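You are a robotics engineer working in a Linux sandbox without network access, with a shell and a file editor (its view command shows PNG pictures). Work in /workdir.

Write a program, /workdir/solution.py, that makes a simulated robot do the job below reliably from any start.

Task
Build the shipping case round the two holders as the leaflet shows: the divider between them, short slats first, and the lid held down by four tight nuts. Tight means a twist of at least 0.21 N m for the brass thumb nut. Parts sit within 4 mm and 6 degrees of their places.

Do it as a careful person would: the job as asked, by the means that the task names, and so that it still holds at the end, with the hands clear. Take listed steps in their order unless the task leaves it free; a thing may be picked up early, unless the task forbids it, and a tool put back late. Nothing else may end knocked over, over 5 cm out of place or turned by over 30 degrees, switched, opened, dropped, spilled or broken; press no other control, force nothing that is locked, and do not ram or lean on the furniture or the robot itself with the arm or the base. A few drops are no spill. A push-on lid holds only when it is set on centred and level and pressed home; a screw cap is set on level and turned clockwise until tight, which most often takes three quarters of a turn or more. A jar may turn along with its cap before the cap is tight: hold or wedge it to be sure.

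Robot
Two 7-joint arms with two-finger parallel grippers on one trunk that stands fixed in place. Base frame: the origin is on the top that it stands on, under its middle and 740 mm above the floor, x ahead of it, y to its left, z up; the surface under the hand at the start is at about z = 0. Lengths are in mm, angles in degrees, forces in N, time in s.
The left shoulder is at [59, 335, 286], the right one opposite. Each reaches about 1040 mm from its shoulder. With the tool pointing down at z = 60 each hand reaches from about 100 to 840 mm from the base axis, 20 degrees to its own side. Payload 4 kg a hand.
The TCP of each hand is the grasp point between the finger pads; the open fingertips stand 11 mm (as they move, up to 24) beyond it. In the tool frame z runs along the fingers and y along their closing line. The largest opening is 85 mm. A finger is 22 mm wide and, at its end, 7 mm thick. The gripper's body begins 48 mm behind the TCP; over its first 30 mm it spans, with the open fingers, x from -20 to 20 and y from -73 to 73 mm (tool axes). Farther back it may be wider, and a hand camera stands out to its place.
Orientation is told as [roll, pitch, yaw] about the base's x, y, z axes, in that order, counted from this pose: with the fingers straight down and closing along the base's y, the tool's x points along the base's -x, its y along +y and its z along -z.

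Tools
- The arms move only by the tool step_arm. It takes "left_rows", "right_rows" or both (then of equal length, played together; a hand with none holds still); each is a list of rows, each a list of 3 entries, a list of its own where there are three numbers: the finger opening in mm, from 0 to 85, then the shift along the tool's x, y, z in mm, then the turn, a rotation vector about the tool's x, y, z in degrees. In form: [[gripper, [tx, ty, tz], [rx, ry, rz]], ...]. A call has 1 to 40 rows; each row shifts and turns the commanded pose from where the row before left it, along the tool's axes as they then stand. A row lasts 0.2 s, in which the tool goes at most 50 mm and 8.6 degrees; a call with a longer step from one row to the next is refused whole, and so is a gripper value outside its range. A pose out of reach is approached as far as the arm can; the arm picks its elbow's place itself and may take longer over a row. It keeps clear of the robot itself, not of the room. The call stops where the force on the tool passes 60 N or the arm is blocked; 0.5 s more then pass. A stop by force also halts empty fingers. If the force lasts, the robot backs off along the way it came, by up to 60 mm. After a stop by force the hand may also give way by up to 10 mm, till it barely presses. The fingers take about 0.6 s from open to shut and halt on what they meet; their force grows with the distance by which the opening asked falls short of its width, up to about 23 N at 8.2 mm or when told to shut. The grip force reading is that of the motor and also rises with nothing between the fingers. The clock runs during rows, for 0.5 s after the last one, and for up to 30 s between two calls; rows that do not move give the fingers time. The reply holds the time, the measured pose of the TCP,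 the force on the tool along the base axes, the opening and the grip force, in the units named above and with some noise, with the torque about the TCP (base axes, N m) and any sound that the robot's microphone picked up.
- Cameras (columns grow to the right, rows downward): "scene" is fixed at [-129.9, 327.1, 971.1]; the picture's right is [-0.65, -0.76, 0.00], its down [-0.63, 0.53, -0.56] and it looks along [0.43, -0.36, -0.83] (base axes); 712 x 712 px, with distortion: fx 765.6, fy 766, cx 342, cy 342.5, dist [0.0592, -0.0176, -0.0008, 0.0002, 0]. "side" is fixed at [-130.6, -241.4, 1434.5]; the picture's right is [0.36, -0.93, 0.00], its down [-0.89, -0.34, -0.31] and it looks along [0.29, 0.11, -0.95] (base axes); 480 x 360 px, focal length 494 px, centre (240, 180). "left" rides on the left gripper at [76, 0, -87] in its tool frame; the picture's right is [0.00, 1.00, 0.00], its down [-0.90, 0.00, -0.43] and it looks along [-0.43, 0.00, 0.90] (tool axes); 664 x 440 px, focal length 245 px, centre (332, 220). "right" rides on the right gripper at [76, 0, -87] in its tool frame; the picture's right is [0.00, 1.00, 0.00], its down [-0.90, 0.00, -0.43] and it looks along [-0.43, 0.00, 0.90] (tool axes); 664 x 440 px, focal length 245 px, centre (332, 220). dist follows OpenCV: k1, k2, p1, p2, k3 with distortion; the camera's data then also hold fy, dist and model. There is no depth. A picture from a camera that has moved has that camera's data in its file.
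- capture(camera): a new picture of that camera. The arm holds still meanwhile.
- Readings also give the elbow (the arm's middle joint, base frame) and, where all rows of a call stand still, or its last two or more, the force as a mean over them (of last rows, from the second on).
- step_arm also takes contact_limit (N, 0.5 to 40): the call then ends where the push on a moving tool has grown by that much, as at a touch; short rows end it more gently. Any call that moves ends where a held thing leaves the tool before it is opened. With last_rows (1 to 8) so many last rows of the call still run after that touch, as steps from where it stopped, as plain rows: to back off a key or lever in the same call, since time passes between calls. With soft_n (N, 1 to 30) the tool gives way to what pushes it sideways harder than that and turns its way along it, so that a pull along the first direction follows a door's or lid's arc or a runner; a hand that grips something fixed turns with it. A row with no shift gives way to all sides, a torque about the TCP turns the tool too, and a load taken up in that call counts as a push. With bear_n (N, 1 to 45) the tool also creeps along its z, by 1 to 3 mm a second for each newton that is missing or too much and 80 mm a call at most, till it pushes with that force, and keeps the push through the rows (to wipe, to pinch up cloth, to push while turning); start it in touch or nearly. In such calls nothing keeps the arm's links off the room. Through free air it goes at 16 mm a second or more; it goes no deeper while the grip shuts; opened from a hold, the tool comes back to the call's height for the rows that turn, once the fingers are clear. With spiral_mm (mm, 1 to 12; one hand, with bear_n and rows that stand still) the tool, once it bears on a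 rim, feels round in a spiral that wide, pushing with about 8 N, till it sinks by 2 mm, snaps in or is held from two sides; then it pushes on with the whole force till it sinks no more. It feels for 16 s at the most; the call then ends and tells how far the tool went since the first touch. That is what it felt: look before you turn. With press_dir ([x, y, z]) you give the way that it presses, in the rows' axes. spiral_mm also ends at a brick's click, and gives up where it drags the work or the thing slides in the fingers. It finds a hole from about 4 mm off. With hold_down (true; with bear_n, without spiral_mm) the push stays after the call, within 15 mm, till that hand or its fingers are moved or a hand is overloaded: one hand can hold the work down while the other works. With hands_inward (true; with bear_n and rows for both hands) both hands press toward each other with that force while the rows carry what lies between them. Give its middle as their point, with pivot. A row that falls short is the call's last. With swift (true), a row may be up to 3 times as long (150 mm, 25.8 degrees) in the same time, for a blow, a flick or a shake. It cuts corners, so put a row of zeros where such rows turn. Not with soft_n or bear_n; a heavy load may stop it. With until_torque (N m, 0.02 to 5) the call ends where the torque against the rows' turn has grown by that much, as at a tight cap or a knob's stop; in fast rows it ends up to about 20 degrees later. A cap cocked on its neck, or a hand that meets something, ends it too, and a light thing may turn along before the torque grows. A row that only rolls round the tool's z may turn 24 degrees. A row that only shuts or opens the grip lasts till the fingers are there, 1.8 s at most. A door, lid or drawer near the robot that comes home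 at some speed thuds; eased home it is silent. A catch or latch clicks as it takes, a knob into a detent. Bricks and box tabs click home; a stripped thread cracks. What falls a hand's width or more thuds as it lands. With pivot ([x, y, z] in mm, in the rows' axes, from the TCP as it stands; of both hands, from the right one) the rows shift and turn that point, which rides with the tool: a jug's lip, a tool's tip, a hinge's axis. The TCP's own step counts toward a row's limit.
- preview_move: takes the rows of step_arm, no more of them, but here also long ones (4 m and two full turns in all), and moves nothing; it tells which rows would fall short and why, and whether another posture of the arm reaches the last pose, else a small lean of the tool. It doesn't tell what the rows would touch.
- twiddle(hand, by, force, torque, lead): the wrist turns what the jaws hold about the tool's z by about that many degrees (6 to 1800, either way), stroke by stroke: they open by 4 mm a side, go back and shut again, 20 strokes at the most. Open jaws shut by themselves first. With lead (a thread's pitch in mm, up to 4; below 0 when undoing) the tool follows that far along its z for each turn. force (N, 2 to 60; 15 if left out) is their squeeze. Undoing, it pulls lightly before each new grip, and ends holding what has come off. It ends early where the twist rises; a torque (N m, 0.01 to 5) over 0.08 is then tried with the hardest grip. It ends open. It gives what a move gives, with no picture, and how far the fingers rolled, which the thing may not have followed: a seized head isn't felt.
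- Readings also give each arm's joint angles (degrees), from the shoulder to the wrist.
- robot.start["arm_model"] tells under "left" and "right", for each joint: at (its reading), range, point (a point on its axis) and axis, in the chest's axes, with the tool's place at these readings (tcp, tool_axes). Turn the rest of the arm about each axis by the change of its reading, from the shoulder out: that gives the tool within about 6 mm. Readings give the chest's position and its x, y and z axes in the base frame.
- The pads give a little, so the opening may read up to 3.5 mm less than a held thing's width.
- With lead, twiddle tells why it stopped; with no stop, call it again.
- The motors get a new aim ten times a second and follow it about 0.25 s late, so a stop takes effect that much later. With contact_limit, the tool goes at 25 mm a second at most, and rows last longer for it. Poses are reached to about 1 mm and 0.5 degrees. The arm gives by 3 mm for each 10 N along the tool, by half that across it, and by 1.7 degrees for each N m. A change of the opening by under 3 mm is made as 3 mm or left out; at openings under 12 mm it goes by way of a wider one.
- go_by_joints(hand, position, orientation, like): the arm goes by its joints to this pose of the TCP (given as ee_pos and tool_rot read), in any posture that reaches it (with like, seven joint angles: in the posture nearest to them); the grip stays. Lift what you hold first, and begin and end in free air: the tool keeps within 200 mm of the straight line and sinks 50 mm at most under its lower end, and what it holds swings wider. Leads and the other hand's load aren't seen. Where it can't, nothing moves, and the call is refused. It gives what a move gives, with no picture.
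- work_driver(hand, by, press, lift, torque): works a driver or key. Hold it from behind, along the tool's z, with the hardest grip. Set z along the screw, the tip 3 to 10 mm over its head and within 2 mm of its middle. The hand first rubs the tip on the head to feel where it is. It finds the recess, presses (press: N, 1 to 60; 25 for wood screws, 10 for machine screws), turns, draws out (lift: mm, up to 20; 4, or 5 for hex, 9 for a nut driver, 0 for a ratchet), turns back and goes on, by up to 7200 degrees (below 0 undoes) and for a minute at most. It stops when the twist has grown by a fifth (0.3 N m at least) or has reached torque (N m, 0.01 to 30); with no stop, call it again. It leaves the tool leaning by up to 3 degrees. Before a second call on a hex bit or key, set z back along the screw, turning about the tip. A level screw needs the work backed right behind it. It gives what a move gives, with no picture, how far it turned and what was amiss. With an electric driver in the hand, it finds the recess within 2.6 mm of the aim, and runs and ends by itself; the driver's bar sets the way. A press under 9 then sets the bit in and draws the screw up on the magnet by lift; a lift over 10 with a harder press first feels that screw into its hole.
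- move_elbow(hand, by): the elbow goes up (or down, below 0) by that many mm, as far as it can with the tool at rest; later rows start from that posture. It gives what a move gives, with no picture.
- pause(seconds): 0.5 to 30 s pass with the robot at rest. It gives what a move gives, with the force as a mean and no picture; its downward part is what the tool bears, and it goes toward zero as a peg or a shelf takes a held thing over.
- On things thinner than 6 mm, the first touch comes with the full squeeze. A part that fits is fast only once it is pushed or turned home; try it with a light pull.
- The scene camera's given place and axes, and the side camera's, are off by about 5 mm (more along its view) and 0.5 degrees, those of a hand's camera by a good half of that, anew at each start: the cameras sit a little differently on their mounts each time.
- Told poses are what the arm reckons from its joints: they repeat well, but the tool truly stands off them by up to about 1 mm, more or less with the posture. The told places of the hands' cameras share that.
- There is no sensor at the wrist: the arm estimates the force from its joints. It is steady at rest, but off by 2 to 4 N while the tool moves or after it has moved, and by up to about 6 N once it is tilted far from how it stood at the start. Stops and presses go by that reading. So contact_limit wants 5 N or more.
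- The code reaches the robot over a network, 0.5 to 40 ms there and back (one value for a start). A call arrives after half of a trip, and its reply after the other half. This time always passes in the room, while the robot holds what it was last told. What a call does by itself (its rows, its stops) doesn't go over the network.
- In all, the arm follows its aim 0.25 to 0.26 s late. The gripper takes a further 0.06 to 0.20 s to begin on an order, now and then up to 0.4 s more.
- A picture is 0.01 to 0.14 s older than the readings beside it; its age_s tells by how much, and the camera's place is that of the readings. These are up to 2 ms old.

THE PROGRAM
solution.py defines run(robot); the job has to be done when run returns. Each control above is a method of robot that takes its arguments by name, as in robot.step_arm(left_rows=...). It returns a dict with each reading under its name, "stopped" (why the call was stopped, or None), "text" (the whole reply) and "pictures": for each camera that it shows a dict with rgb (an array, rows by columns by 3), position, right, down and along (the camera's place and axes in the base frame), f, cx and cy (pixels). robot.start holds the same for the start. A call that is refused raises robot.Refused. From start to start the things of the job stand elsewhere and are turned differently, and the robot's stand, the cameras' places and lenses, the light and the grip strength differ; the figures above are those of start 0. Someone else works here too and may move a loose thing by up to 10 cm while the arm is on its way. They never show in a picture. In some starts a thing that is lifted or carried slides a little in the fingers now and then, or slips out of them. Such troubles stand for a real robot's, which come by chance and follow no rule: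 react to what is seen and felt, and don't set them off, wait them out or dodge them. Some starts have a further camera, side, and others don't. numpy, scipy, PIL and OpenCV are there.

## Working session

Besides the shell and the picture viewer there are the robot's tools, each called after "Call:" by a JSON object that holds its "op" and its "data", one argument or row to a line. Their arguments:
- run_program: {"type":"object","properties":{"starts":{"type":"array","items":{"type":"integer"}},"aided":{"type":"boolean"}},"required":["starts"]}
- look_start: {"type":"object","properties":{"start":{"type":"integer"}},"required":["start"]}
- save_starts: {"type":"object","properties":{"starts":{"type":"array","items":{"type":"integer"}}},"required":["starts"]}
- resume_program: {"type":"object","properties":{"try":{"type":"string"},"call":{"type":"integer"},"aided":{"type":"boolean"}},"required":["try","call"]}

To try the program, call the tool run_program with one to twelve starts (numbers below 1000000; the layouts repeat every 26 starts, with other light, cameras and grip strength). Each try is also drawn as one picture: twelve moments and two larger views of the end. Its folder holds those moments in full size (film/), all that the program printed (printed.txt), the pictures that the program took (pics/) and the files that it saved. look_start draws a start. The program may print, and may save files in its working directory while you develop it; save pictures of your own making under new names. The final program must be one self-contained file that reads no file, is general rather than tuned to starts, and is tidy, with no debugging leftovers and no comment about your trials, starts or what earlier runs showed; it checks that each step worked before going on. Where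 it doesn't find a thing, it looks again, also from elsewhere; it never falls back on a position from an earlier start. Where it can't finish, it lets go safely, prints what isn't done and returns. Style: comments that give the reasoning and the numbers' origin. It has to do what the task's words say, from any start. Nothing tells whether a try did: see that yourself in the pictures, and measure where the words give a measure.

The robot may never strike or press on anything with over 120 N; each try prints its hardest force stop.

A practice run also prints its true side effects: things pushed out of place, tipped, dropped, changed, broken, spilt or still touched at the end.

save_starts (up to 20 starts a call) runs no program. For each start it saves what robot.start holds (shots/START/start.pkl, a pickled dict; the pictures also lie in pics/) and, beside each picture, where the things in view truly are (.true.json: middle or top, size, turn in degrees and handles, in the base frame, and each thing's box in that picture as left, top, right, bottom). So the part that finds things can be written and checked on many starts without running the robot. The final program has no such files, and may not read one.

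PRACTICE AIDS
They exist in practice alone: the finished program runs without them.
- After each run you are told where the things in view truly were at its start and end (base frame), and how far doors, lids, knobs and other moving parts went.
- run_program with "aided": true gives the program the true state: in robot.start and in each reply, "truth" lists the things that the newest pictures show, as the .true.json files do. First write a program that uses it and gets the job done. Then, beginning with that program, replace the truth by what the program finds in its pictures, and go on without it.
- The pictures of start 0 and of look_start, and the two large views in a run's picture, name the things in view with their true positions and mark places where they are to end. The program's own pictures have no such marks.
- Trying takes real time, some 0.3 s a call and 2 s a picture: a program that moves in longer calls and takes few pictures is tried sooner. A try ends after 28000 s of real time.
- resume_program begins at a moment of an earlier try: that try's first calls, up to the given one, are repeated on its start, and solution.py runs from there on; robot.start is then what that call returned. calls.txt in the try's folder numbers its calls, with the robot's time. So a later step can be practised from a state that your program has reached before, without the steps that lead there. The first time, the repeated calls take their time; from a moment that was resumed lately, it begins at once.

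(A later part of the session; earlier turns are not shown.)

```bash
cd /workdir && sed -n 505,910p dev/p4_job.py
```

```text
    def seize(self, arm, part, grasp, width, back, solids):
        """Closes the fingers on the part, coming from the direction back. It may have been moved since
        it was last seen, so it is found again from afar, from close by and between the open fingers."""
        def aim(distance=0):
            return shifted(part.pose @ grasp, distance * back)

        views = [arm.look()]
        self.locate_part(part, views, solids)
        if np.linalg.norm((aim(HOVER) - arm.tool)[:3, 3]) > 20:
            arm.move(aim(HOVER))
            views.append(arm.look())
            self.locate_part(part, views[-1:], solids)
            self.locate_part(part, views, solids)
        if arm.feel(aim()):
            raise Trouble(f"the fingers met something on the way to the {part.shape.name}")
        self.locate_part(part, [arm.look()] + views[-1:], solids)
        if np.linalg.norm((aim() - arm.tool)[:3, 3]) > 1.2:
            arm.feel(aim())
        arm.set_grip(0)
        # A part that is gripped askew begins to turn flat; a tapered one is met where it is widest.
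        if not (width + part.shape.width) / 2 - 2.8 < arm.opening < 1.07 * width + 2.8:
            raise Trouble(f"the fingers didn't close on the {part.shape.name}")
        # Closing has squared the part to the pads; only its place in their plane is as it was.
        x, _, z, _, swing, _ = untwist(inverse(arm.tool) @ aim())
        arm.load = Part(part.shape, pose(x, 0, z, pitch=swing) @ inverse(grasp))

    def nut_way(self, arm):
        """A nut that falls bounces and rolls, and under the leaflet it can't be had. So it is first drawn
        back from the leaflet and then brought up to the case, and low over the table if there is room."""
        x, y, _ = (self.case.pose - arm.tool)[:3, 3]
        back, along = min(x, 0) * X, (y - np.clip(y, -PLATE_Y - 110, PLATE_Y + 110)) * Y
        shifts = [*np.linspace(0, back, 5), *np.linspace(back, back + along, 5)[1:]]
        bulk, solids = arm.bulk(), self.obstacles()
        for lift in (40 * Z, TRAVEL_Z * Z):
            way = [shifted(arm.tool, lift + shift) for shift in shifts]
            tools = way + [arm.aloft(way[-1])]
            if all(arm.strain(tool) < 1 and clearance(carry(tool, bulk), solids) > 4 for tool in tools):
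                return way
        return []

    def pick(self, plan):
        arm, part, tool = plan.arm, plan.part, plan.part.resting() @ plan.grasp
        self.make_way_for(arm)
        self.tried.append(tool)
        self.loose.remove(part)
        arm.grip = float(plan.opening)
        arm.travel(arm.aloft(shifted(tool, HOVER * upward(tool))))
        self.seize(arm, part, plan.grasp, plan.width, upward(tool), self.obstacles())
        self.taken_from = part.pose
        if plan.settled is not None:
            arm.load.pose = inverse(plan.settled)
        if part.shape is DIVIDER and not part.astray:       # its stand stays behind
            self.keep_clear_of(box((-45, 45), (-18, 18), (-STAND_BOTTOM, 22), part.pose))
        if not part.astray:
            way = [shifted(arm.tool, 25 * Z)] + (self.nut_way(arm) if part.shape is NUT else [])
            arm.move(*way, arm.aloft(way[-1]))
        elif arm.feel(arm.aloft(shifted(arm.tool, 30 * Z)), 2 * TOUCH):
            raise Trouble(f"the {part.shape.name} is caught on something")

    def push_along(self, plan):
        arm, part = plan.arm, plan.part
        self.make_way_for(arm)
        self.tried.append(part.resting() @ plan.grasp)
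        arm.grip = float(plan.opening)
        arm.travel(shifted(self.tried[-1], HOVER * Z))
        self.locate_part(part, [arm.look()], self.obstacles(but=part))
        if arm.feel(part.resting() @ plan.grasp):
            raise Trouble(f"the fingers met something on the way to the {part.shape.name}")
        arm.feel(shifted(arm.tool, plan.shove))
        arm.move(shifted(arm.tool, -5 * unit(plan.shove)))
        self.survey(arm)

    def hand_over(self, giver, tool, take):
        """The giver holds its part out at that pose and the other hand takes it over."""
        taker = self.other(giver)
        giver.travel(tool)
        with contextlib.suppress(Trouble):      # its own camera may have it edge-on; the taker looks in any case
            self.locate_load(giver)
        part = Part(giver.load.shape, giver.tool @ giver.load.pose, astray=True)
        try:
            taker.grip = part.shape.width + 20
            taker.travel(part.pose @ take @ pose(z=-STAND_OFF))
            self.seize(taker, part, take, part.shape.width, -taker.tool[:3, 2],
                       moved(hand_solids(round(giver.opening)), giver.tool))
            giver.load, self.taken_from, self.busy = None, None, taker
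        finally:
            empty = taker if giver.load else giver
            empty.set_grip(min(empty.opening + 16, 85))
            empty.move(empty.tool @ pose(z=-STAND_OFF))
            empty.park()

    def fetch(self, step):
        """Gets a part for the step into the hand that is to set it in, and gives that arm. A slat that is
        hemmed in is freed first, and a fallen nut is righted; either takes three moves at most."""
        for _ in range(4):
            plan = self.plan(step)
            if plan.shove is not None:
                self.push_along(plan)
                continue
            self.pick(plan)
            if plan.meeting:
                self.hand_over(plan.arm, *plan.meeting)
            if not plan.tipped:
                return self.busy
            plan.arm.load, self.taken_from = Part(plan.tipped.shape, plan.arm.load.pose @ plan.tipped.pose), None
            self.loose.append(self.put_back(plan.arm))
            self.clear_hands()
            if plan.part.astray:        # while it leans, its two faces are hard to tell apart
                self.survey(plan.arm)
        raise Trouble(f"the {step.shape.name} still can't be taken as it lies")

    # ---- putting it in

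    def vantages(self, arm, view, hover):
        """Poses near hover from which, with that from hover itself, the camera sees all four rods
        past the fingers and their load. A nut is kept from over the gap behind the case."""
        rods = carry(self.case.pose, [(x, y, z) for x, y in RODS for z in np.linspace(40, ROD_TOP - 2, 24)])
        corners = carry(arm.load.pose, 1.25 * arm.load.shape.feet)

        def sight(tool):
            there = view.from_tool(tool)
            return (there.sees(rods, self.in_case()) / np.linalg.norm(rods - there.eye, axis=1)).reshape(4, -1).sum(1)

        aside = range(-150, 151, 50)
        tools = [shifted(hover, shift) for shift in itertools.product(aside, aside, (15, 70))]
        farthest = max(hover[0, 3], self.case.pose[0, 3] + ROD_X) if arm.load.shape is NUT else np.inf
        tools = [tool for tool in tools if arm.strain(tool) < 0.97 and arm.polar(tool)[0] > UPRIGHT
                 and tool[0, 3] <= farthest
                 and clearance(carry(tool, np.vstack([hand_points(20), corners])), self.fixed) > 30]
        sights, seen, chosen = [sight(tool) for tool in tools], sight(hover), []
        while tools and len(chosen) < 2 and (not chosen or seen.min() < 0.02):
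            k = np.argmax([np.sum(np.sqrt(seen + more)) for more in sights])
            chosen.append(tools.pop(k))
            seen = seen + sights.pop(k)
        return sorted(chosen, key=lambda tool: apart(tool, arm.tool))

    def misfit(self, arm, seat):
        """How far the held part's feet are off their places sideways, and their heights."""
        feet = carry(inverse(self.case.pose) @ arm.tool @ arm.load.pose, arm.load.shape.feet)
        return np.linalg.norm((feet - carry(seat, arm.load.shape.feet))[:, :2], axis=1).max(), feet[:, 2]

    def line_up(self, arm, step):
        """Brings the held part to just over where it begins to engage; gives the seat aimed at."""
        view = self.locate_load(arm)
        _, seat = self.easiest(self.seats(arm, step, arm.load.pose), arm.yaw(arm.tool))
        if seat is None:
            raise Trouble(f"the {step.shape.name} can't be brought to its place in this grip")
        views = []
        for tool in self.vantages(arm, view, self.tool_at(seat, arm.load.pose, TRAVEL_Z)):
            arm.travel(tool)
            views.append(arm.look())
        self.locate_case(views)
        self.awaited = step
        arm.travel(self.tool_at(seat, arm.load.pose, TRAVEL_Z))
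        views.append(self.locate_load(arm))
        self.locate_case(views)
        if step.entry < ROD_TOP:
            if arm.feel(self.tool_at(seat, arm.load.pose, step.entry + 16)):
                raise Trouble(f"the {step.shape.name} met something on its way down")
            self.locate_case(views + [self.locate_load(arm)])
        # The joints stick by about 0.6 mm, so the aim is corrected in short moves that all go down.
        for gap in (9, 5, 3, 2):
            arm.feel(self.tool_at(seat, arm.load.pose, step.entry + gap))
            if gap < 9 and self.misfit(arm, seat)[0] < 0.8:
                break
        return seat

    def insert(self, arm, step):
        """Lowers the held part onto what guides it and lets go; False if it didn't engage."""
        seat = self.line_up(arm, step)
        drops = step.release > step.seat[2, 3]
        for force in (TOUCH, 1.5 * TOUCH, 2 * TOUCH):
            arm.feel(self.tool_at(seat, arm.load.pose, step.release - (0 if drops else 3)), force)
            self.locate_load(arm)
            off, heights = self.misfit(arm, seat)
            if off < 4 and heights.max() < step.release + (8 if drops else 4):
                arm.load = None
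                arm.set_grip(step.shape.width + 8)
                arm.move(arm.aloft(shifted(arm.tool, 30 * Z)))
                return True
            if off > 4 or heights.min() > step.entry - 4:
                break                   # it stands on the rim; if it only rubs, it is aimed anew and pushed on
        arm.feel(shifted(arm.tool, (step.entry + 5 - heights.min()) * Z), 2 * TOUCH)
        arm.move(arm.aloft(arm.tool))
        return False

    def in_place(self, step, views, to_beat=()):
        """Whether the pictures show the step's part in the case. The divider may lean in its slot until the
        holders stand beside it, and a slat may hang askew on the rods until the next layer lands on it."""
        leans = [pose(roll=lean) for lean in (DIVIDER_LEANS if step.shape is DIVIDER else (0,))]
        lifts = np.arange(8, step.release - step.seat[2, 3] + 1, 8)
        hangs = [pose(z=lift, pitch=lean) for lift in lifts for lean in (0, 3.5, -3.5)]
        seat, least = self.case.pose @ step.seat, max([0.6, *to_beat])
        return any(fit(step.shape, seat @ guess, views, SEATED, self.in_case()).support > least
                   for guess in leans + hangs)

    def put_in(self, step):
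        arm = self.fetch(step)
        if not any(self.insert(arm, step) for _ in range(4)):
            raise Trouble(f"the {step.shape.name} doesn't go in")
        if not self.in_place(step, [arm.look()]):
            arm.move(shifted(arm.tool, (-40, 0, 40)))
            if not self.in_place(step, [arm.look()]):
                raise Trouble(f"the {step.shape.name} isn't to be seen in its place")

    def divider_offset(self, arm, seat):
        """How far along its slot the divider stands off its seat, by pictures of both its faces."""
        tools, views = [self.case.resting() @ pose(yaw=yaw) @ pose(-50, 0, 250) @ DOWN for yaw in (70, 110, 250, 290)], []
        for tool in sorted(tools, key=arm.yaw):
            if arm.strain(tool) < 1:
                arm.travel(tool)
                views.append(arm.look())
        self.locate_case(views)
        guesses = [self.case.pose @ seat @ pose(x, roll=lean) for x in range(-8, 9, 4) for lean in DIVIDER_LEANS]
        divider = max((fit(DIVIDER, guess, views, SEATED, self.case.solids()) for guess in guesses),
                      key=lambda part: part.support)
        if divider.support < DIVIDER.least - 0.1:
            raise Trouble("the divider isn't to be seen in its slot")
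        return carry(inverse(self.case.pose) @ divider.pose, DIVIDER_HEIGHT * Z)[0]

    def centre(self, step):
        """The long slats pass the divider's ends with 2 mm to spare, but the hand that set it in saw it
        only edge-on. So it is measured and set over, until it is right to well within that."""
        arm, held = self.busy, inverse(grasps(DIVIDER, False)[0][0])
        arm.grip = DIVIDER.width + 20
        for tolerance in (0.6, 0.7, 0.9, 1.2):
            offset = self.divider_offset(arm, step.of.seat)
            if abs(offset) < tolerance:
                print(f"The divider stands {abs(offset):.1f} mm from the middle.")
                return
            _, seat = self.easiest(self.seats(arm, step.of, held), arm.yaw(arm.tool))
            arm.travel(self.tool_at(seat, held, FLOOR_TOP + HOVER))
            if arm.feel(self.tool_at(seat, held, FLOOR_TOP)):
                raise Trouble("the fingers met something on the way to the divider")
            arm.set_grip(0)
            aim = shifted(arm.tool, -offset * self.case.pose[:3, 0])
            for lift in (7, 4, 2, 0):
                arm.feel(shifted(aim, lift * Z))
            arm.set_grip(DIVIDER.width + 20)
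        raise Trouble("the divider doesn't stay in the middle")

    # ---- the nuts

    @staticmethod
    def holds_fast(arm):
        """Turns the nut with the full grip, in small steps. Once it stands still, its corners (it is 2 mm
        wider over them, every 45 degrees) force the pads apart. The twist is greatest as they leave a flat,
        so when they have passed from one corner to the next, the nut has had all that the fingers can
        give. Gives the greatest twist read, or None if the nut just turned on."""
        openings, twists, fast = [arm.opening], [], False
        while len(twists) < 7 or (len(twists) < 30 and (np.ptp(openings[-8:]) > 0.7 or max(twists[-2:]) > 0.3)):
            arm.roll(7, THREAD_PITCH)
            fast |= any(min(corner, arm.opening) > flat + 1 for corner, flat in itertools.combinations(openings, 2))
            openings.append(arm.opening)
            twists.append(arm.twist)
            if fast and max(twists) > TIGHT + TWIST_NOISE:
                break
        return max(twists) if fast else None

    def locate_nut(self, step, views, play):
        """The nut on its rod, at whatever height; play is how far off the rod's place it may be."""
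        guesses = [self.case.pose @ shifted(step.seat, lift * Z) for lift in (0, 4, THREAD_TOP - NUT_SEAT)]
        nut = max((fit(NUT, guess, views, (play, play, 4, 0.3, 0.3, 0.01), reaches=FAR)
                   for guess in guesses), key=lambda part: part.support)
        if nut.support < NUT.least - 0.1:
            raise Trouble("the nut isn't to be seen on its rod")
        return nut.pose

    def tighten(self, step):
        """Runs the nut down and tightens it, in strokes as long as the wrist's range."""
        arm = max(self.arms, key=lambda arm: arm.side * step.seat[1, 3])
        self.make_way_for(arm)
        grasp = self.case.pose @ step.seat @ pinch(0.5, NUT_HEIGHT, NUT.width, 0)
        first_yaw = arm.middle_yaw(grasp) + STROKE / 2 + 8 * arm.side

        def turned():
            return (first_yaw - arm.yaw(arm.tool) + 10) % 360 - 10

        def check_hold():
            if abs(arm.opening - NUT.width - 1) > 3:
                raise Trouble("the fingers have no hold on the nut")

        def look_from_both_sides():
            """Two pictures half a turn apart place the nut against the very axis that the hand turns about."""
            views = [arm.look()]
            arm.roll(-turned() if turned() > 130 else 180)
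            return self.locate_nut(step, views + [arm.look()], 3)

        arm.grip = NUT.width + 9
        arm.travel(pose(*grasp[:3, 3] + 40 * Z, yaw=first_yaw - 180) @ DOWN)
        nut = look_from_both_sides()
        grasp = pose(*nut[:2, 3], grasp[2, 3], yaw=first_yaw) @ DOWN
        # Until it is nearly down by its height in the pictures, or the twist rises, it is just spun. After that the
        # strokes are short: fingers that slip round and round a tight nut squeeze it out, and the case with it.
        to_go, stiff = 0 if step.down else 360 * (nut[2, 3] - NUT_SEAT) / THREAD_PITCH, False
        for _ in range(30):             # seven whole strokes take it down
            if arm.feel(grasp):
                raise Trouble("the fingers met something beside the nut")
            arm.set_grip(0)
            check_hold()
            wary = stiff or to_go < STROKE
            reached = self.holds_fast(arm) if wary else None
            if reached is not None:
                break
            self.steps += self.tight    # it draws the stack together, which may slacken the others
            self.tight = []
            stiff = arm.roll(70 if wary else STROKE, THREAD_PITCH, until_torque=3.6 * TWIST_NOISE)
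            check_hold()
            to_go -= turned()
            arm.set_grip(NUT.width + 9)
            arm.roll(-turned())
        else:
            raise Trouble("the nut doesn't get tight")
        arm.set_grip(NUT.width + 9)
        arm.move(shifted(arm.tool, 40 * Z))
        gap = look_from_both_sides()[2, 3] - NUT_SEAT
        print(f"A nut stands fast at {reached:.2f} N m, {gap:.1f} mm from its seat.")
        if gap > 3:
            raise Trouble("the nut binds before it is down")
        if reached < TIGHT:
            raise Trouble("the fingers slip on the nut before it is tight")
        step.down = True

    # ---- the whole job

    def finish(self, step):
        self.steps.remove(step)
        self.awaited, self.tried, self.setbacks = None, [], 0
        if isinstance(step, Tightening):
            self.tight.append(step)
            next(part for part in self.built if part.shape is NUT and apart(part.pose, step.seat) < 1).pose = step.seat
        elif isinstance(step, Step):
            self.built.append(Part(step.shape, step.seat))
        if step.shape is LID:           # nuts are small and hide easily; now the table is clear
            self.stale = list(self.arms)

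    def free_place(self, arm):
        """Where the held part has most room on the table, and can well be taken up again."""
        solids, bulk, held = self.obstacles(), arm.bulk(), inverse(arm.load.pose)
        onward = [grasp for grasp, *_ in tipping_grasps(arm.load.shape)] if arm.load.shape is NUT_SHAPES[1] else [held]

        def merit(place):
            def strain(grasp):
                return max(arm.strain(place @ grasp), arm.strain(shifted(place @ grasp, TRAVEL_Z * Z)))
            return clearance(carry(place @ held, bulk), solids) - 300 * max(strain(held), min(map(strain, onward))) ** 8

        ys = self.case.pose[1, 3] + arm.side * np.linspace(200, TABLE_Y - PLATE_Y, 6)
        return max((pose(x, y, yaw=yaw) for x in range(250, 551, 60) for y in ys for yaw in range(0, 360, 45)),
                   key=merit)

    def put_back(self, arm):
        """Sets the held part down, where it was taken from if that will do, and gives it as it then lies.
        It goes down slowly all the way, since it may hang otherwise than is thought."""
        self.make_way_for(arm)
        load, place = arm.load, self.free_place(arm) if self.taken_from is None else self.taken_from
        arm.travel(arm.aloft(place @ inverse(load.pose)))
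        self.awaited = None
        arm.feel(shifted(place @ inverse(load.pose), -2 * Z))
        arm.load = None
        return Part(load.shape, place)

    def clear_hands(self):
        """Empties the hands and lifts them."""
        for arm in self.arms:
            if arm.load:
                self.put_back(arm)
            if arm.grip == 0:
                arm.set_grip(min(arm.opening + 9, 85))
            if differ(arm.tool, arm.aloft(arm.tool)):
                arm.move(arm.aloft(arm.tool))

    def attempt(self):
        """Does the next step, after a new look round if one is due."""
        try:
            self.clear_hands()
            while self.stale:
                self.survey(self.stale[0])
                self.stale = [arm for arm in self.stale if arm is not self.busy]
            step = self.steps[0]
            {Step: self.put_in, Centring: self.centre, Tightening: self.tighten}[type(step)](step)
            self.finish(step)
        except self.mishaps as trouble:
            print(f"Looking again: {trouble}.")
            self.setbacks += 1
            other = self.other(self.busy)
            self.stale = [self.busy, other] if other in self.stale or self.setbacks > 1 else [self.busy]

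    def run(self):
        while self.steps and self.setbacks < 7:
            self.attempt()
        try:
            self.clear_hands()
            for arm in self.arms:
                arm.park()
        except self.mishaps as trouble:
            print(f"The hands couldn't be put away: {trouble}.")
        left = [step.name for step in self.steps]
        print(f"Not done: {', '.join(left)}." if left else "The case is built and its four nuts are tight.")


def run(robot):
    Job(robot).run()
```

```bash
cd /workdir && cat dev/e16.py dev/tail.py dev/build.py; ls runs | tail -12; sed -n 270,296p dev/p4_job.py
```

```text
# practice only: the divider and its centring, measured again by the other hand
_do = Job.divider_offset
def _do2(self, arm, seat):
    _quiet[0] += 1
    try: o = _do(self, arm, seat)
    finally: _quiet[0] -= 1
    print("  offset", arm.name, round(o, 2), "t", arm.robot.t)
    return o
Job.divider_offset = _do2
def experiment(job):
    while job.steps[0].shape is not HOLDER and job.setbacks < 4: job.attempt()
    arm = job.other(job.busy); job.make_way_for(arm); arm.grip = 26.0
    job.divider_offset(arm, pose(z=FLOOR_TOP))


# ================================================================ debugging (dev builds only)
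import pickle, time, traceback, os, base64
_LOG = open("log.txt", "w"); _FITS = []; _VIEWS = []; _T0 = time.time()
_SHAPES = {s.name: s for s in globals().values() if isinstance(s, Shape)}
_SHAPES.update(nut1=NUT_SHAPES[1], nut2=NUT_SHAPES[2]); _KEY = {id(s): k for k, s in _SHAPES.items()}
def _nm(s): return _KEY.get(id(s), s.name)
def _say(*a):
    print(*a, file=_LOG); _LOG.flush()
def _fmt(T, tool=False):
    return "(%.1f %.1f %.1f | %.1f %.1f %.1f)" % (*T[:3, 3], *angles(T @ DOWN if tool else T))

class _Proxy:
    def __init__(s, robot, n):
        s._r, s.n, s.start, s.Refused, s.t = robot, n, robot.start, robot.Refused, 0
    def __getattr__(s, name):
        def call(**kw):
            s.n += 1; t0 = time.time()
            try: out = getattr(s._r, name)(**kw)
            except s.Refused as e: _say("#%d REFUSED %s" % (s.n, name), str(e)[:300]); raise
            if name in ("capture", "pause"): return out
            if name == "preview_move": _say("#%d preview" % s.n, out["text"][:600]); return out
            h = kw.get("hand") or ("left" if "left_rows" in kw else "right")
            s.t = out["time"]
            extra = [l for l in out["text"].split("\n") if l.startswith("heard") or (name != "step_arm" and not l.startswith(("left", "right", "chest", "time")))]
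            _say("#%d t%.1f r%.1f %s %s" % (s.n, s.t, time.time() - t0, name, h), {k: (len(v) if k.endswith("rows") else np.round(v, 1).tolist() if isinstance(v, list) else v) for k, v in kw.items() if k != "hand"}, out[h + "_ee_pos"], out[h + "_tool_rot"],
                 "F", out[h + "_ft_force"], "M", out[h + "_moment"], "w", out[h + "_grip_width"], "g%.0f" % out[h + "_gripper_force"], "q", np.round(out[h + "_joint angles"]).astype(int).tolist(), (out["stopped"] or "")[:150], extra or "")
            return out
        return call

_look = Arm.look
def _look2(self):
    v = _look(self); v.id = self.robot.n
    _VIEWS.append(dict(id=v.id, hand=self.name, told=v.told, holder=self.holder, mount=self.mount.copy(), opening=v.opening, load=v.load))
    return v
Arm.look = _look2
_fit = fit; _quiet = [0]; _steady = [0]
def fit(shape, guess, views, *a, **k):
    p = _fit(shape, guess, views, *a, **k)
    if not _quiet[0] and shape.name != "hole":
        inh = bool(np.allclose(views[0].tool, np.eye(4)))
        if inh and a[0] is STEADY: _steady[0] = len(_FITS)
        _FITS.append(dict(shape=_nm(shape), guess=guess, pose=p.pose, support=p.support, views=[v.id for v in views], in_hand=inh, a=a, k=k))
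        if not (inh and a[0] is SLID and not np.allclose(guess, _FITS[_steady[0]]["guess"])): _say("   fit%d" % (len(_FITS) - 1), _nm(shape), "hand" if inh else "", [v.id for v in views], _fmt(p.pose), "moved", np.round(untwist(inverse(guess) @ p.pose), 1).tolist(), "s%.2f" % p.support)
    return p
_detect = detect
def detect(shape, *a, **k):
    _quiet[0] += 1; t = time.time()
    try: ps = _detect(shape, *a, **k)
    finally: _quiet[0] -= 1
    _say("   detect", shape[0].shape.name if shape else "nothing", "%.1fs" % (time.time() - t), *[_nm(p.shape)[3:4].strip("rgdi") + _fmt(p.pose) + "s%.2f" % p.support for p in ps])
    return ps
_detect_astray = detect_astray
def detect_astray(shape, *a, **k):
    _quiet[0] += 1; t = time.time()
    try: ps = _detect_astray(shape, *a, **k)
    finally: _quiet[0] -= 1
    _say("   astray", shape.name, "%.1fs" % (time.time() - t), *[_fmt(p.pose) + "s%.2f" % p.support for p in ps])
    return ps
_plan = Job.plan
def _plan2(self, step):
    t = time.time(); p = _plan(self, step)
    _say("   plan %.1fs cost %.1f" % (time.time() - t, p.cost), p.arm.name, _nm(p.part.shape), "ASTRAY" if p.part.astray else "", _fmt(p.part.pose), "tool", _fmt(p.part.pose @ p.grasp, True), "w%.0f o%.0f" % (p.width, p.opening),
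         "MEET " + _fmt(p.meeting[0], True) + _fmt(p.meeting[0] @ inverse(p.grasp if p.settled is None else p.settled) @ p.meeting[1], True) if p.meeting else "",
         "" if p.settled is None else "PRY", "" if p.shove is None else "SHOVE %s" % p.shove.round())
    return p
Job.plan = _plan2
_in_place = Job.in_place
def _in_place2(self, step, views, *a):
    _quiet[0] += len(views) > 1
    try: r = _in_place(self, step, views, *a)
    finally: _quiet[0] -= len(views) > 1
    if len(views) > 1: _say("   in_place", step.shape.name, r)
    return r
Job.in_place = _in_place2
_calibrate = calibrate
def calibrate(views):
    m = _calibrate(views); _say("   calibrate", np.round(m[0], 2), m[1]); return m
_find_case = Job.find_case
def _find_case2(self, views):
    _quiet[0] += 1
    try: _find_case(self, views)
    finally: _quiet[0] -= 1
    _say("   case", _fmt(self.case.pose), "s%.2f" % self.case.support)
Job.find_case = _find_case2
_misfit = Job.misfit
def _misfit2(self, *a):
    m = _misfit(self, *a); _say("   misfit %.2f" % m[0], np.round(m[1], 1)); return m
Job.misfit = _misfit2
_ll = Job.locate_load
def _ll2(self, arm):
    v = _ll(arm)
    if not np.allclose(arm.load.pose, _FITS[_steady[0]]["pose"]): _say("   SLID to", _fmt(arm.load.pose), "s%.2f" % arm.load.support)
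    return v
Job.locate_load = _ll2
_tinit = Trouble.__init__
def _tinit2(self, *a):
    _tinit(self, *a); _say("!! TROUBLE", *a)
Trouble.__init__ = _tinit2

def _pp(p): return p and (p.shape.name, p.pose, p.support)
def _up(p): return p and Part(_SHAPES[p[0]], p[1], p[2])
class _P(pickle.Pickler):
    def persistent_id(s, o):
        if isinstance(o, Shape): return "S" + _nm(o)
        if isinstance(o, _Proxy): return "robot"
    def reducer_override(s, o):
        if type(o).__name__ in ("Job", "Arm", "Part", "Step", "Tightening", "Centring") and not isinstance(o, type): return (dict, (), None, None, iter([("__c", type(o).__name__), *[kv for kv in vars(o).items() if kv[0] != "mishaps"]]))
        return NotImplemented
def _dump(job):
    import io; f = io.BytesIO(); _P(f).dump(job); return f.getvalue()
def _restore(robot, data):
    import io
    class U(pickle.Unpickler):
        def persistent_load(s, k): return robot if k == "robot" else _SHAPES[k[1:]]
    memo = {}
    def build(o):
        if isinstance(o, list): return [build(x) for x in o]
        if isinstance(o, dict) and "__c" in o:
            if id(o) not in memo:
                c = globals()[o["__c"]]; memo[id(o)] = n = c.__new__(c); vars(n).update({k: build(v) for k, v in o.items() if k != "__c"})
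            return memo[id(o)]
        return o
    raw = U(io.BytesIO(data)).load(); job = build(raw); job.setbacks = 0
    if robot:
        job.mishaps = (Trouble, robot.Refused)
        for arm in job.arms: arm.read(robot.start)
    return job
_STATES = {}
def _mark(job, what):
    n = job.arms[0].robot.n; _STATES[n] = _dump(job)
    _say("== call %d real %.0fs:" % (n, time.time() - _T0), what)
def _marked(name):
    f = getattr(Job, name)
    def g(self, *a, **k):
        _mark(self, "%s, %d steps left, next %s" % (name, len(self.steps), getattr(self.steps[0].shape, "name", "tighten") if self.steps else "")); return f(self, *a, **k)
    setattr(Job, name, g)
for _n in ("put_in", "survey", "insert", "tighten", "hand_over", "centre"):
    if hasattr(Job, _n): _marked(_n)

_RESUME = None
def experiment(job): job.run()
#EXPERIMENT
def run(robot):
    job = None
    try:
        if _RESUME:
            n, d = pickle.loads(base64.b64decode(_RESUME)); proxy = _Proxy(robot, n); job = _restore(proxy, d)
        else:
            proxy = _Proxy(robot, 0); job = Job(proxy)
        experiment(job)
    except Exception:
        traceback.print_exc(); _say(traceback.format_exc())
    finally:
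        if job: _mark(job, "end")
        pickle.dump(dict(fits=_FITS, views=_VIEWS, states=_STATES), open("log.pkl", "wb"))
        print("end: real %.0f s, robot %.0f s, %d calls, %d steps left" % (time.time() - _T0, proxy.t, proxy.n, len(job.steps)))
"""build.py [final | debug [RUN CALL] [exp=FILE]]"""
import sys, pickle, base64, glob
d='/workdir/dev/'
src=''.join(open(d+f).read() for f in ('p1_geometry.py','p2_vision.py','p3_arm.py','p4_job.py'))
args=[a for a in sys.argv[1:] if '=' not in a]; opts=dict(a.split('=') for a in sys.argv[1:] if '=' in a)
if args and args[0]=='debug':
    tail=open(d+'tail.py').read()
    if len(args)>2:
        S=pickle.load(open(glob.glob('/workdir/runs/%03d_start%s/log.pkl'%(int(args[1].partition('_')[0]),args[1].partition('_')[2] or '*'))[0],'rb'))['states']; n=int(args[2])
        tail=tail.replace('_RESUME = None','_RESUME = %r'%base64.b64encode(pickle.dumps((n,S[n]))))
    if 'exp' in opts: tail=tail.replace('#EXPERIMENT',''.join(open(d+f).read() for f in opts['exp'].split(',')))
    src+=tail
open('/workdir/solution.py','w').write(src)
compile(src,'solution.py','exec'); print(len(src.split('\n')),'lines')
053_start156
053_start157
053_start158
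053_start159
054_start148
054_start150
054_start152
054_start154
054_start155
054_start156
054_start158
054_start3
            guesses = candidates(shape, views, region, 2 * count + 5)
            if self.lid_is_on():        # from now on a nut may have fallen
                guesses += nut_candidates(views, region, solids)
            for part in detect(guesses, views, count, solids):
                self.loose = [old for old in self.loose if old in others or apart(old.pose, part.pose) > 12] + [part]

    def find_strays(self, views):
        """A part that is missing has fallen over, or onto something. There its edges may show poorly,
        so less is asked of them once the work has got stuck."""
        shapes = [shape for shape in BOARDS if self.missing(shape) > 0]
        strays = stray_edges(views, self.loose, self.obstacles()) if shapes else []
        leniency = 0.04 * np.clip(self.setbacks - 2, 0, 3)
        for shape in shapes:
            self.loose += detect_astray(shape, views, strays, self.missing(shape), self.obstacles(), leniency)
        x, y, _ = self.case.pose[:3, 3]
        for level, dx, dy in ((NUT_SEAT, 70, 108), (LID_SEAT + HANDLE_TOP, 14, 54)):      # the lid and its handle
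            if self.lid_is_on() and self.missing(NUT) > 0:
                guesses = nut_candidates(views, (x - dx, x + dx, y - dy, y + dy), self.obstacles(), level)
                self.loose += detect(guesses, views, self.missing(NUT), self.obstacles())

    def find_in_case(self, step, views):
        """A part that was lost over its place counts as put in if it shows there more plainly than anywhere else."""
        seat, others = self.case.pose @ step.seat, sum(later.shape is step.shape for later in self.steps) - 1
        rivals = [part for part in self.lying(step.shape) if apart(part.pose, seat) > 8]
        rivals.sort(key=lambda part: -part.support)
        if self.in_place(step, views, [part.support for part in rivals[others:]]):
            self.loose = [part for part in self.loose if part not in self.lying(step.shape)] + rivals[:others]
```

```bash
cd /workdir && grep -n -A60 "centre, " runs/054_start152/log.txt | grep -v "^.*fit" | cut -c1-210 | head -70; cat runs/054_start152/printed.txt; grep -n "DIVIDER" dev/p1_geometry.py dev/p2_vision.py | head -30; sed -n 1,60p dev/p1_geometry.py
```

```text
70:== call 69 real 108s: centre, 24 steps left, next tighten
71-#70 t107.2 r1.4 step_arm left {'left_rows': 11} [388.0, 86.3, 249.9] [-0.3, -0.2, -69.7] F [0.5, 0.2, -0.1] M [-0.04, 0.19, 0.09] w 25.8 g0 q [-11, 51, -95, 96, 51, 90, 163]  
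72-#73 t112.8 r2.2 step_arm left {'left_rows': 20} [388.0, -7.7, 250.7] [0.1, -0.3, 70.1] F [-1.2, -0.1, -0.7] M [0.01, -0.06, 0.1] w 25.8 g0 q [14, 35, -55, 84, 29, 76, 39]  
73-#76 t115.6 r0.8 step_arm left {'left_rows': 6} [421.6, -8.2, 250.1] [0.1, 0.2, 110.1] F [-0.5, -1.2, -0.1] M [0.17, -0.01, 0.12] w 25.8 g0 q [18, 34, -44, 80, 24, 75, 8]  
74-#79 t120.9 r1.9 step_arm left {'left_rows': 19} [421.8, 86.2, 250.1] [0.2, -0.1, -109.8] F [-1.4, 0.6, -1.8] M [-0.1, -0.19, 0.15] w 25.8 g0 q [26, 21, -10, 92, 4, 67, -108]  
75-#82 t125.5 r1.8 step_arm left {'left_rows': 13} [404.1, 40.1, 191.2] [-0.2, 0.0, 179.7] F [-0.3, 1.0, -1.0] M [-0.22, -0.05, 0.08] w 25.8 g0 q [22, 28, -26, 95, 14, 60, -53]  
76-#83 t128.0 r1.3 step_arm left {'left_rows': 10, 'contact_limit': 8} [405.6, 39.4, 149.7] [0.2, 0.3, -179.8] F [-1.1, -0.8, 0.7] M [0.14, -0.16, 0.19] w 25.8 g0 q [23, 32, -24, 99, 16, 53, -54]  
77-#84 t129.1 r1.1 step_arm left {'left_rows': 1} [405.4, 39.4, 149.8] [0.3, 0.0, -179.8] F [-0.9, -0.4, 0.8] M [0.0, -0.11, 0.04] w 6.1 g31 q [23, 32, -25, 99, 16, 53, -54]  
78-#85 t130.2 r1.0 step_arm left {'left_rows': 3, 'contact_limit': 8} [407.2, 39.6, 156.8] [0.3, 0.0, -179.8] F [-0.6, -0.9, -1.6] M [0.12, 0.06, 0.03] w 6.1 g31 q [23, 31, -25, 98, 15, 54, -54]  
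79-#86 t130.9 r0.7 step_arm left {'left_rows': 1, 'contact_limit': 8} [406.5, 39.5, 153.6] [0.2, 0.0, -179.8] F [1.8, 0.1, -0.8] M [0.05, 0.33, 0.07] w 6.1 g31 q [23, 31, -25, 98, 15, 54, -54]  
80-#87 t131.6 r0.7 step_arm left {'left_rows': 1, 'contact_limit': 8} [406.2, 39.2, 152.6] [0.3, 0.0, -179.8] F [1.1, 0.7, -0.7] M [-0.08, 0.24, 0.09] w 6.1 g31 q [23, 31, -25, 98, 15, 54, -54]  
81-#88 t132.3 r0.7 step_arm left {'left_rows': 1, 'contact_limit': 8} [407.6, 39.2, 149.5] [0.3, 0.0, -179.8] F [0.1, 0.2, -0.2] M [0.03, 0.09, 0.17] w 6.1 g31 q [23, 32, -24, 98, 16, 53, -54]  
82-#89 t133.5 r0.7 step_arm left {'left_rows': 1} [407.6, 39.3, 149.5] [0.3, -0.1, -179.8] F [0.2, -0.1, -0.4] M [-0.02, 0.05, 0.18] w 25.8 g0 q [23, 32, -24, 98, 16, 53, -54]  
83-#90 t141.2 r3.7 step_arm left {'left_rows': 36} [388.0, 87.4, 249.8] [0.3, -0.2, -70.0] F [0.1, -0.2, 0.8] M [0.09, -0.03, 0.16] w 25.8 g0 q [-11, 50, -94, 96, 50, 89, 164]  
84-#93 t146.8 r2.3 step_arm left {'left_rows': 20} [387.5, -8.2, 250.1] [0.4, -0.1, 70.0] F [0.3, -0.3, -1.0] M [-0.04, 0.09, 0.15] w 25.8 g0 q [15, 34, -53, 84, 28, 76, 40]  
85-#96 t149.6 r0.9 step_arm left {'left_rows': 6} [422.5, -7.7, 250.4] [-0.1, 0.0, 110.1] F [-1.8, -0.3, -2.4] M [0.02, -0.18, 0.13] w 25.8 g0 q [18, 34, -42, 79, 23, 75, 8]  
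86-#99 t155.0 r2.2 step_arm left {'left_rows': 19} [421.3, 86.9, 249.9] [0.0, -0.2, -109.9] F [-1.4, -0.8, -0.3] M [0.11, -0.06, 0.18] w 25.8 g0 q [27, 21, -10, 92, 4, 67, -107]  
87-#102 t159.6 r1.7 step_arm left {'left_rows': 13} [405.2, 39.4, 191.1] [0.0, 0.1, 180.0] F [-2.0, 0.3, -1.0] M [0.0, -0.27, 0.19] w 25.8 g0 q [23, 28, -25, 95, 13, 60, -52]  
88-#103 t162.1 r1.5 step_arm left {'left_rows': 10, 'contact_limit': 8} [405.4, 39.8, 149.9] [0.0, 0.1, 180.0] F [0.2, -1.9, -0.9] M [0.43, 0.15, 0.08] w 25.8 g0 q [24, 31, -24, 99, 15, 53, -54]  
89-#104 t163.2 r0.9 step_arm left {'left_rows': 1} [405.5, 39.7, 150.0] [0.0, 0.1, 180.0] F [0.3, -1.8, -0.6] M [0.4, 0.13, 0.07] w 6.1 g32 q [24, 31, -24, 99, 15, 53, -54]  
90-#105 t164.3 r1.0 step_arm left {'left_rows': 3, 'contact_limit': 8} [405.0, 39.5, 156.9] [0.0, 0.1, 180.0] F [-0.1, -0.8, -2.0] M [0.18, 0.04, 0.11] w 6.1 g31 q [24, 31, -24, 98, 15, 54, -53]  
91-#106 t165.1 r0.7 step_arm left {'left_rows': 1, 'contact_limit': 8} [403.8, 39.9, 154.1] [0.0, 0.1, 180.0] F [-2.0, 0.4, -1.4] M [-0.11, -0.17, 0.18] w 6.1 g31 q [24, 31, -24, 98, 15, 54, -54]  
92-#107 t165.8 r0.6 step_arm left {'left_rows': 1, 'contact_limit': 8} [405.7, 39.4, 151.9] [0.0, 0.0, 180.0] F [-2.5, -0.2, 0.1] M [0.14, -0.25, 0.13] w 6.1 g31 q [24, 31, -24, 98, 15, 54, -53]  
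93-#108 t166.5 r0.5 step_arm left {'left_rows': 1, 'contact_limit': 8} [403.8, 39.4, 150.3] [0.0, 0.1, 180.0] F [-0.7, -1.0, 0.3] M [0.12, -0.07, 0.03] w 6.1 g32 q [24, 31, -23, 99, 15, 53, -54]  
94-#109 t167.6 r0.8 step_arm left {'left_rows': 1} [403.8, 39.4, 150.3] [0.0, 0.1, 180.0] F [-0.7, -1.1, 0.3] M [0.13, -0.06, 0.03] w 25.8 g0 q [24, 31, -23, 99, 15, 53, -54]  
95-#110 t175.4 r4.1 step_arm left {'left_rows': 36} [388.3, 87.7, 249.3] [0.0, -0.3, -69.9] F [-1.2, -0.7, -1.0] M [0.09, -0.14, 0.13] w 25.8 g0 q [-11, 49, -92, 96, 49, 87, 165]  
96-#113 t180.9 r2.2 step_arm left {'left_rows': 20} [386.2, -7.7, 249.7] [0.2, -0.2, 69.8] F [-2.0, -0.7, -2.5] M [0.17, -0.2, 0.22] w 25.8 g0 q [15, 34, -52, 84, 27, 75, 41]  
97-#116 t183.7 r0.9 step_arm left {'left_rows': 6} [421.4, -7.5, 249.7] [-0.1, 0.2, 110.2] F [-1.0, 2.0, -3.5] M [-0.27, -0.1, 0.15] w 25.8 g0 q [20, 33, -40, 80, 21, 74, 9]  
98-#119 t189.1 r1.9 step_arm left {'left_rows': 19} [422.2, 86.2, 250.4] [0.0, -0.2, -110.2] F [-2.0, -0.6, -1.4] M [0.08, -0.25, 0.09] w 25.8 g0 q [28, 21, -7, 92, 3, 68, -106]  
99-#122 t193.6 r1.9 step_arm left {'left_rows': 13} [405.6, 40.2, 191.1] [-0.3, 0.3, -179.6] F [-1.9, -0.4, 0.1] M [0.01, -0.14, 0.14] w 25.8 g0 q [24, 28, -23, 95, 13, 60, -52]  
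100-#123 t196.1 r1.3 step_arm left {'left_rows': 10, 'contact_limit': 8} [403.8, 39.0, 150.2] [0.1, 0.0, 179.9] F [0.5, 0.3, -1.8] M [-0.04, 0.08, 0.17] w 25.8 g0 q [25, 31, -22, 99, 14, 53, -53]  
101-#124 t197.2 r1.1 step_arm left {'left_rows': 1} [404.9, 39.7, 150.2] [0.1, 0.0, 179.9] F [0.3, 1.1, -1.4] M [-0.16, 0.07, 0.19] w 6.1 g31 q [25, 31, -22, 99, 14, 53, -53]  
102-#125 t198.4 r1.1 step_arm left {'left_rows': 3, 'contact_limit': 8} [406.3, 39.2, 157.4] [0.1, 0.1, 180.0] F [-0.7, -0.7, -3.3] M [0.1, -0.02, -0.08] w 6.1 g32 q [25, 31, -22, 98, 14, 54, -52]  
103-#126 t199.1 r0.7 step_arm left {'left_rows': 1, 'contact_limit': 8} [405.7, 39.6, 154.0] [0.1, 0.0, 180.0] F [0.2, -0.5, -1.2] M [0.07, 0.1, 0.14] w 6.1 g32 q [25, 31, -22, 98, 14, 54, -52]  
104-#127 t199.8 r0.7 step_arm left {'left_rows': 1, 'contact_limit': 8} [405.4, 39.7, 151.7] [0.0, 0.0, 179.9] F [1.4, -0.4, -0.3] M [-0.02, 0.33, 0.17] w 6.1 g32 q [25, 31, -22, 98, 14, 53, -52]  
105-#128 t200.5 r0.7 step_arm left {'left_rows': 1, 'contact_limit': 8} [406.1, 40.1, 150.4] [0.2, -0.2, 179.9] F [1.1, 0.8, 0.1] M [-0.01, 0.19, 0.11] w 6.1 g32 q [25, 31, -22, 98, 14, 53, -52]  
106-#129 t201.6 r0.9 step_arm left {'left_rows': 1} [406.2, 39.9, 150.5] [0.3, -0.3, 179.9] F [0.4, 0.3, -0.4] M [0.05, 0.06, 0.1] w 25.8 g0 q [25, 31, -22, 98, 14, 53, -52]  
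107-#130 t209.4 r4.0 step_arm left {'left_rows': 36} [387.5, 87.0, 250.2] [0.2, -0.2, -70.1] F [-1.3, -1.3, -1.5] M [0.25, -0.11, 0.03] w 25.8 g0 q [-11, 47, -90, 96, 47, 86, 167]  
108-#133 t214.9 r2.4 step_arm left {'left_rows': 20} [388.0, -7.4, 249.8] [0.1, 0.1, 70.0] F [-0.4, 0.3, -0.4] M [-0.08, 0.04, 0.16] w 25.8 g0 q [16, 33, -49, 84, 25, 74, 43]  
109-#136 t217.7 r0.8 step_arm left {'left_rows': 6} [422.4, -7.9, 250.6] [0.0, -0.1, 109.9] F [-0.5, -0.6, -0.8] M [0.01, -0.06, 0.03] w 25.8 g0 q [20, 33, -38, 79, 21, 75, 10]  
110-#139 t223.1 r2.0 step_arm left {'left_rows': 19} [422.3, 86.8, 250.4] [0.3, -0.1, -109.9] F [-0.9, -0.2, -1.1] M [-0.02, -0.13, 0.04] w 25.8 g0 q [30, 20, -5, 92, 2, 67, -105]  
111-#142 t230.7 r3.1 step_arm left {'left_rows': 28} [418.4, 500.2, 300.7] [-0.1, -0.2, 40.2] F [0.5, -1.4, -0.5] M [0.04, 0.07, 0.11] w 25.8 g0 q [-56, 17, -41, 92, 11, 75, 154]  
112-#143 t236.8 r2.9 step_arm right {'right_rows': 28} [424.4, -7.5, 249.8] [0.0, 0.2, 109.7] F [-0.5, -1.4, 1.6] M [0.15, -0.34, -0.12] w 25.5 g0 q [44, 27, 4, 82, -2, 71, -110]  
113-#146 t242.2 r2.1 step_arm right {'right_rows': 19} [423.0, 86.6, 249.6] [0.2, 0.1, -110.0] F [1.0, -1.7, 0.2] M [0.2, -0.01, -0.14] w 25.5 g0 q [34, 39, -29, 66, 18, 79, 8]  
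114-#149 t244.9 r0.8 step_arm right {'right_rows': 6} [387.8, 86.9, 250.2] [-0.2, 0.3, -69.9] F [1.0, -1.1, 0.3] M [0.31, 0.05, 0.03] w 25.5 g0 q [31, 38, -39, 71, 23, 78, 41]  
115-#152 t250.3 r2.0 step_arm right {'right_rows': 19} [388.0, -8.1, 250.4] [0.0, 0.2, 70.1] F [1.5, 0.8, 0.9] M [-0.38, 0.12, -0.08] w 25.5 g0 q [4, 45, -78, 86, 44, 84, 167]  
116-== call 154 real 201s: end
  offset left -1.39 t 120.9
  offset left 0.87 t 155.0
  offset left -1.01 t 189.1
  offset left -0.45 t 223.1
The divider stands 0.4 mm from the middle.
  offset right -0.53 t 250.3
end: real 201 s, robot 250 s, 154 calls, 23 steps left
dev/p1_geometry.py:32:DIVIDER_HEIGHT, STAND_BOTTOM = 140.0, 6.0
dev/p1_geometry.py:317:    top = DIVIDER_HEIGHT
dev/p1_geometry.py:359:LID, CASE, HOLDER, DIVIDER, LEAFLET = lid_shape(), case_shape(), holder_shape(), divider_shape(), leaflet_shape()
"""Builds the shipping case: divider, two holders, twelve slats, lid and four thumb nuts.

All seeing is done with the hand cameras. Their mounts are calibrated first; after that every
part is found by laying its known edges over the pictures, on the table before it is gripped
and again in the fingers before it is set down. Lengths are in mm, angles in degrees; a pose
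is a 4 x 4 matrix.
"""
import collections
import contextlib
import copy
import functools
import itertools

import cv2
import numpy as np
from scipy import ndimage
from scipy.spatial.transform import Rotation

# Sizes of the parts, triangulated from close pictures. The case's frame lies on the table
# under the middle of its floor, with x along the short side and y along the long one.
ROD_X, ROD_Y, ROD_TOP, ROD_RADIUS = 62.0, 103.0, 199.0, 4.0
PLATE_X, PLATE_Y = 77.0, 118.0          # half sizes of the floor and of the lid
FLOOR_TOP, RAIL_TOP, BLOCK_TOP = 12.0, 34.0, 36.0
SLAT_WIDTH, SLAT_HEIGHT, HOLE_RADIUS = 18.0, 27.0, 5.1
LID_THICKNESS, HANDLE_TOP = 8.0, 34.0
LID_SEAT = FLOOR_TOP + 6 * SLAT_HEIGHT
NUT_RADIUS, NUT_HEIGHT, THREAD_PITCH = 13.0, 15.0, 1.25
NUT_SEAT = LID_SEAT + LID_THICKNESS
THREAD_TOP = 190.0                      # a nut slides over the rod's plain tip down to here
HOLDER_Y = 47.0                         # middles of the blocks that the holders go over
HOLDER_HEIGHT, HOLDER_TAPER = 158.0, 3.8
DIVIDER_HEIGHT, STAND_BOTTOM = 140.0, 6.0
TABLE_Y = 580.0                         # the table is 1200 wide, and the case stands within 20 of its middle
RODS = [np.array([sx * ROD_X, sy * ROD_Y]) for sy in (-1, 1) for sx in (1, -1)]

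X, Y, Z = np.eye(3)
GRAZING = 0.06                          # the sine of the flattest angle at which a face still shows


# ---------------------------------------------------------------- poses and solids

def pose(x=0.0, y=0.0, z=0.0, roll=0.0, pitch=0.0, yaw=0.0):
    out = np.eye(4)
    out[:3, :3] = Rotation.from_euler("xyz", [roll, pitch, yaw], degrees=True).as_matrix()
    out[:3, 3] = x, y, z
    return out


def twist(step):
    """The pose of a shift and a rotation vector."""
    out = pose(*step[:3])
    out[:3, :3] = Rotation.from_rotvec(step[3:], degrees=True).as_matrix()
    return out


def untwist(frame):
    return np.r_[frame[:3, 3], Rotation.from_matrix(frame[:3, :3]).as_rotvec(degrees=True)]


def angles(frame):
```

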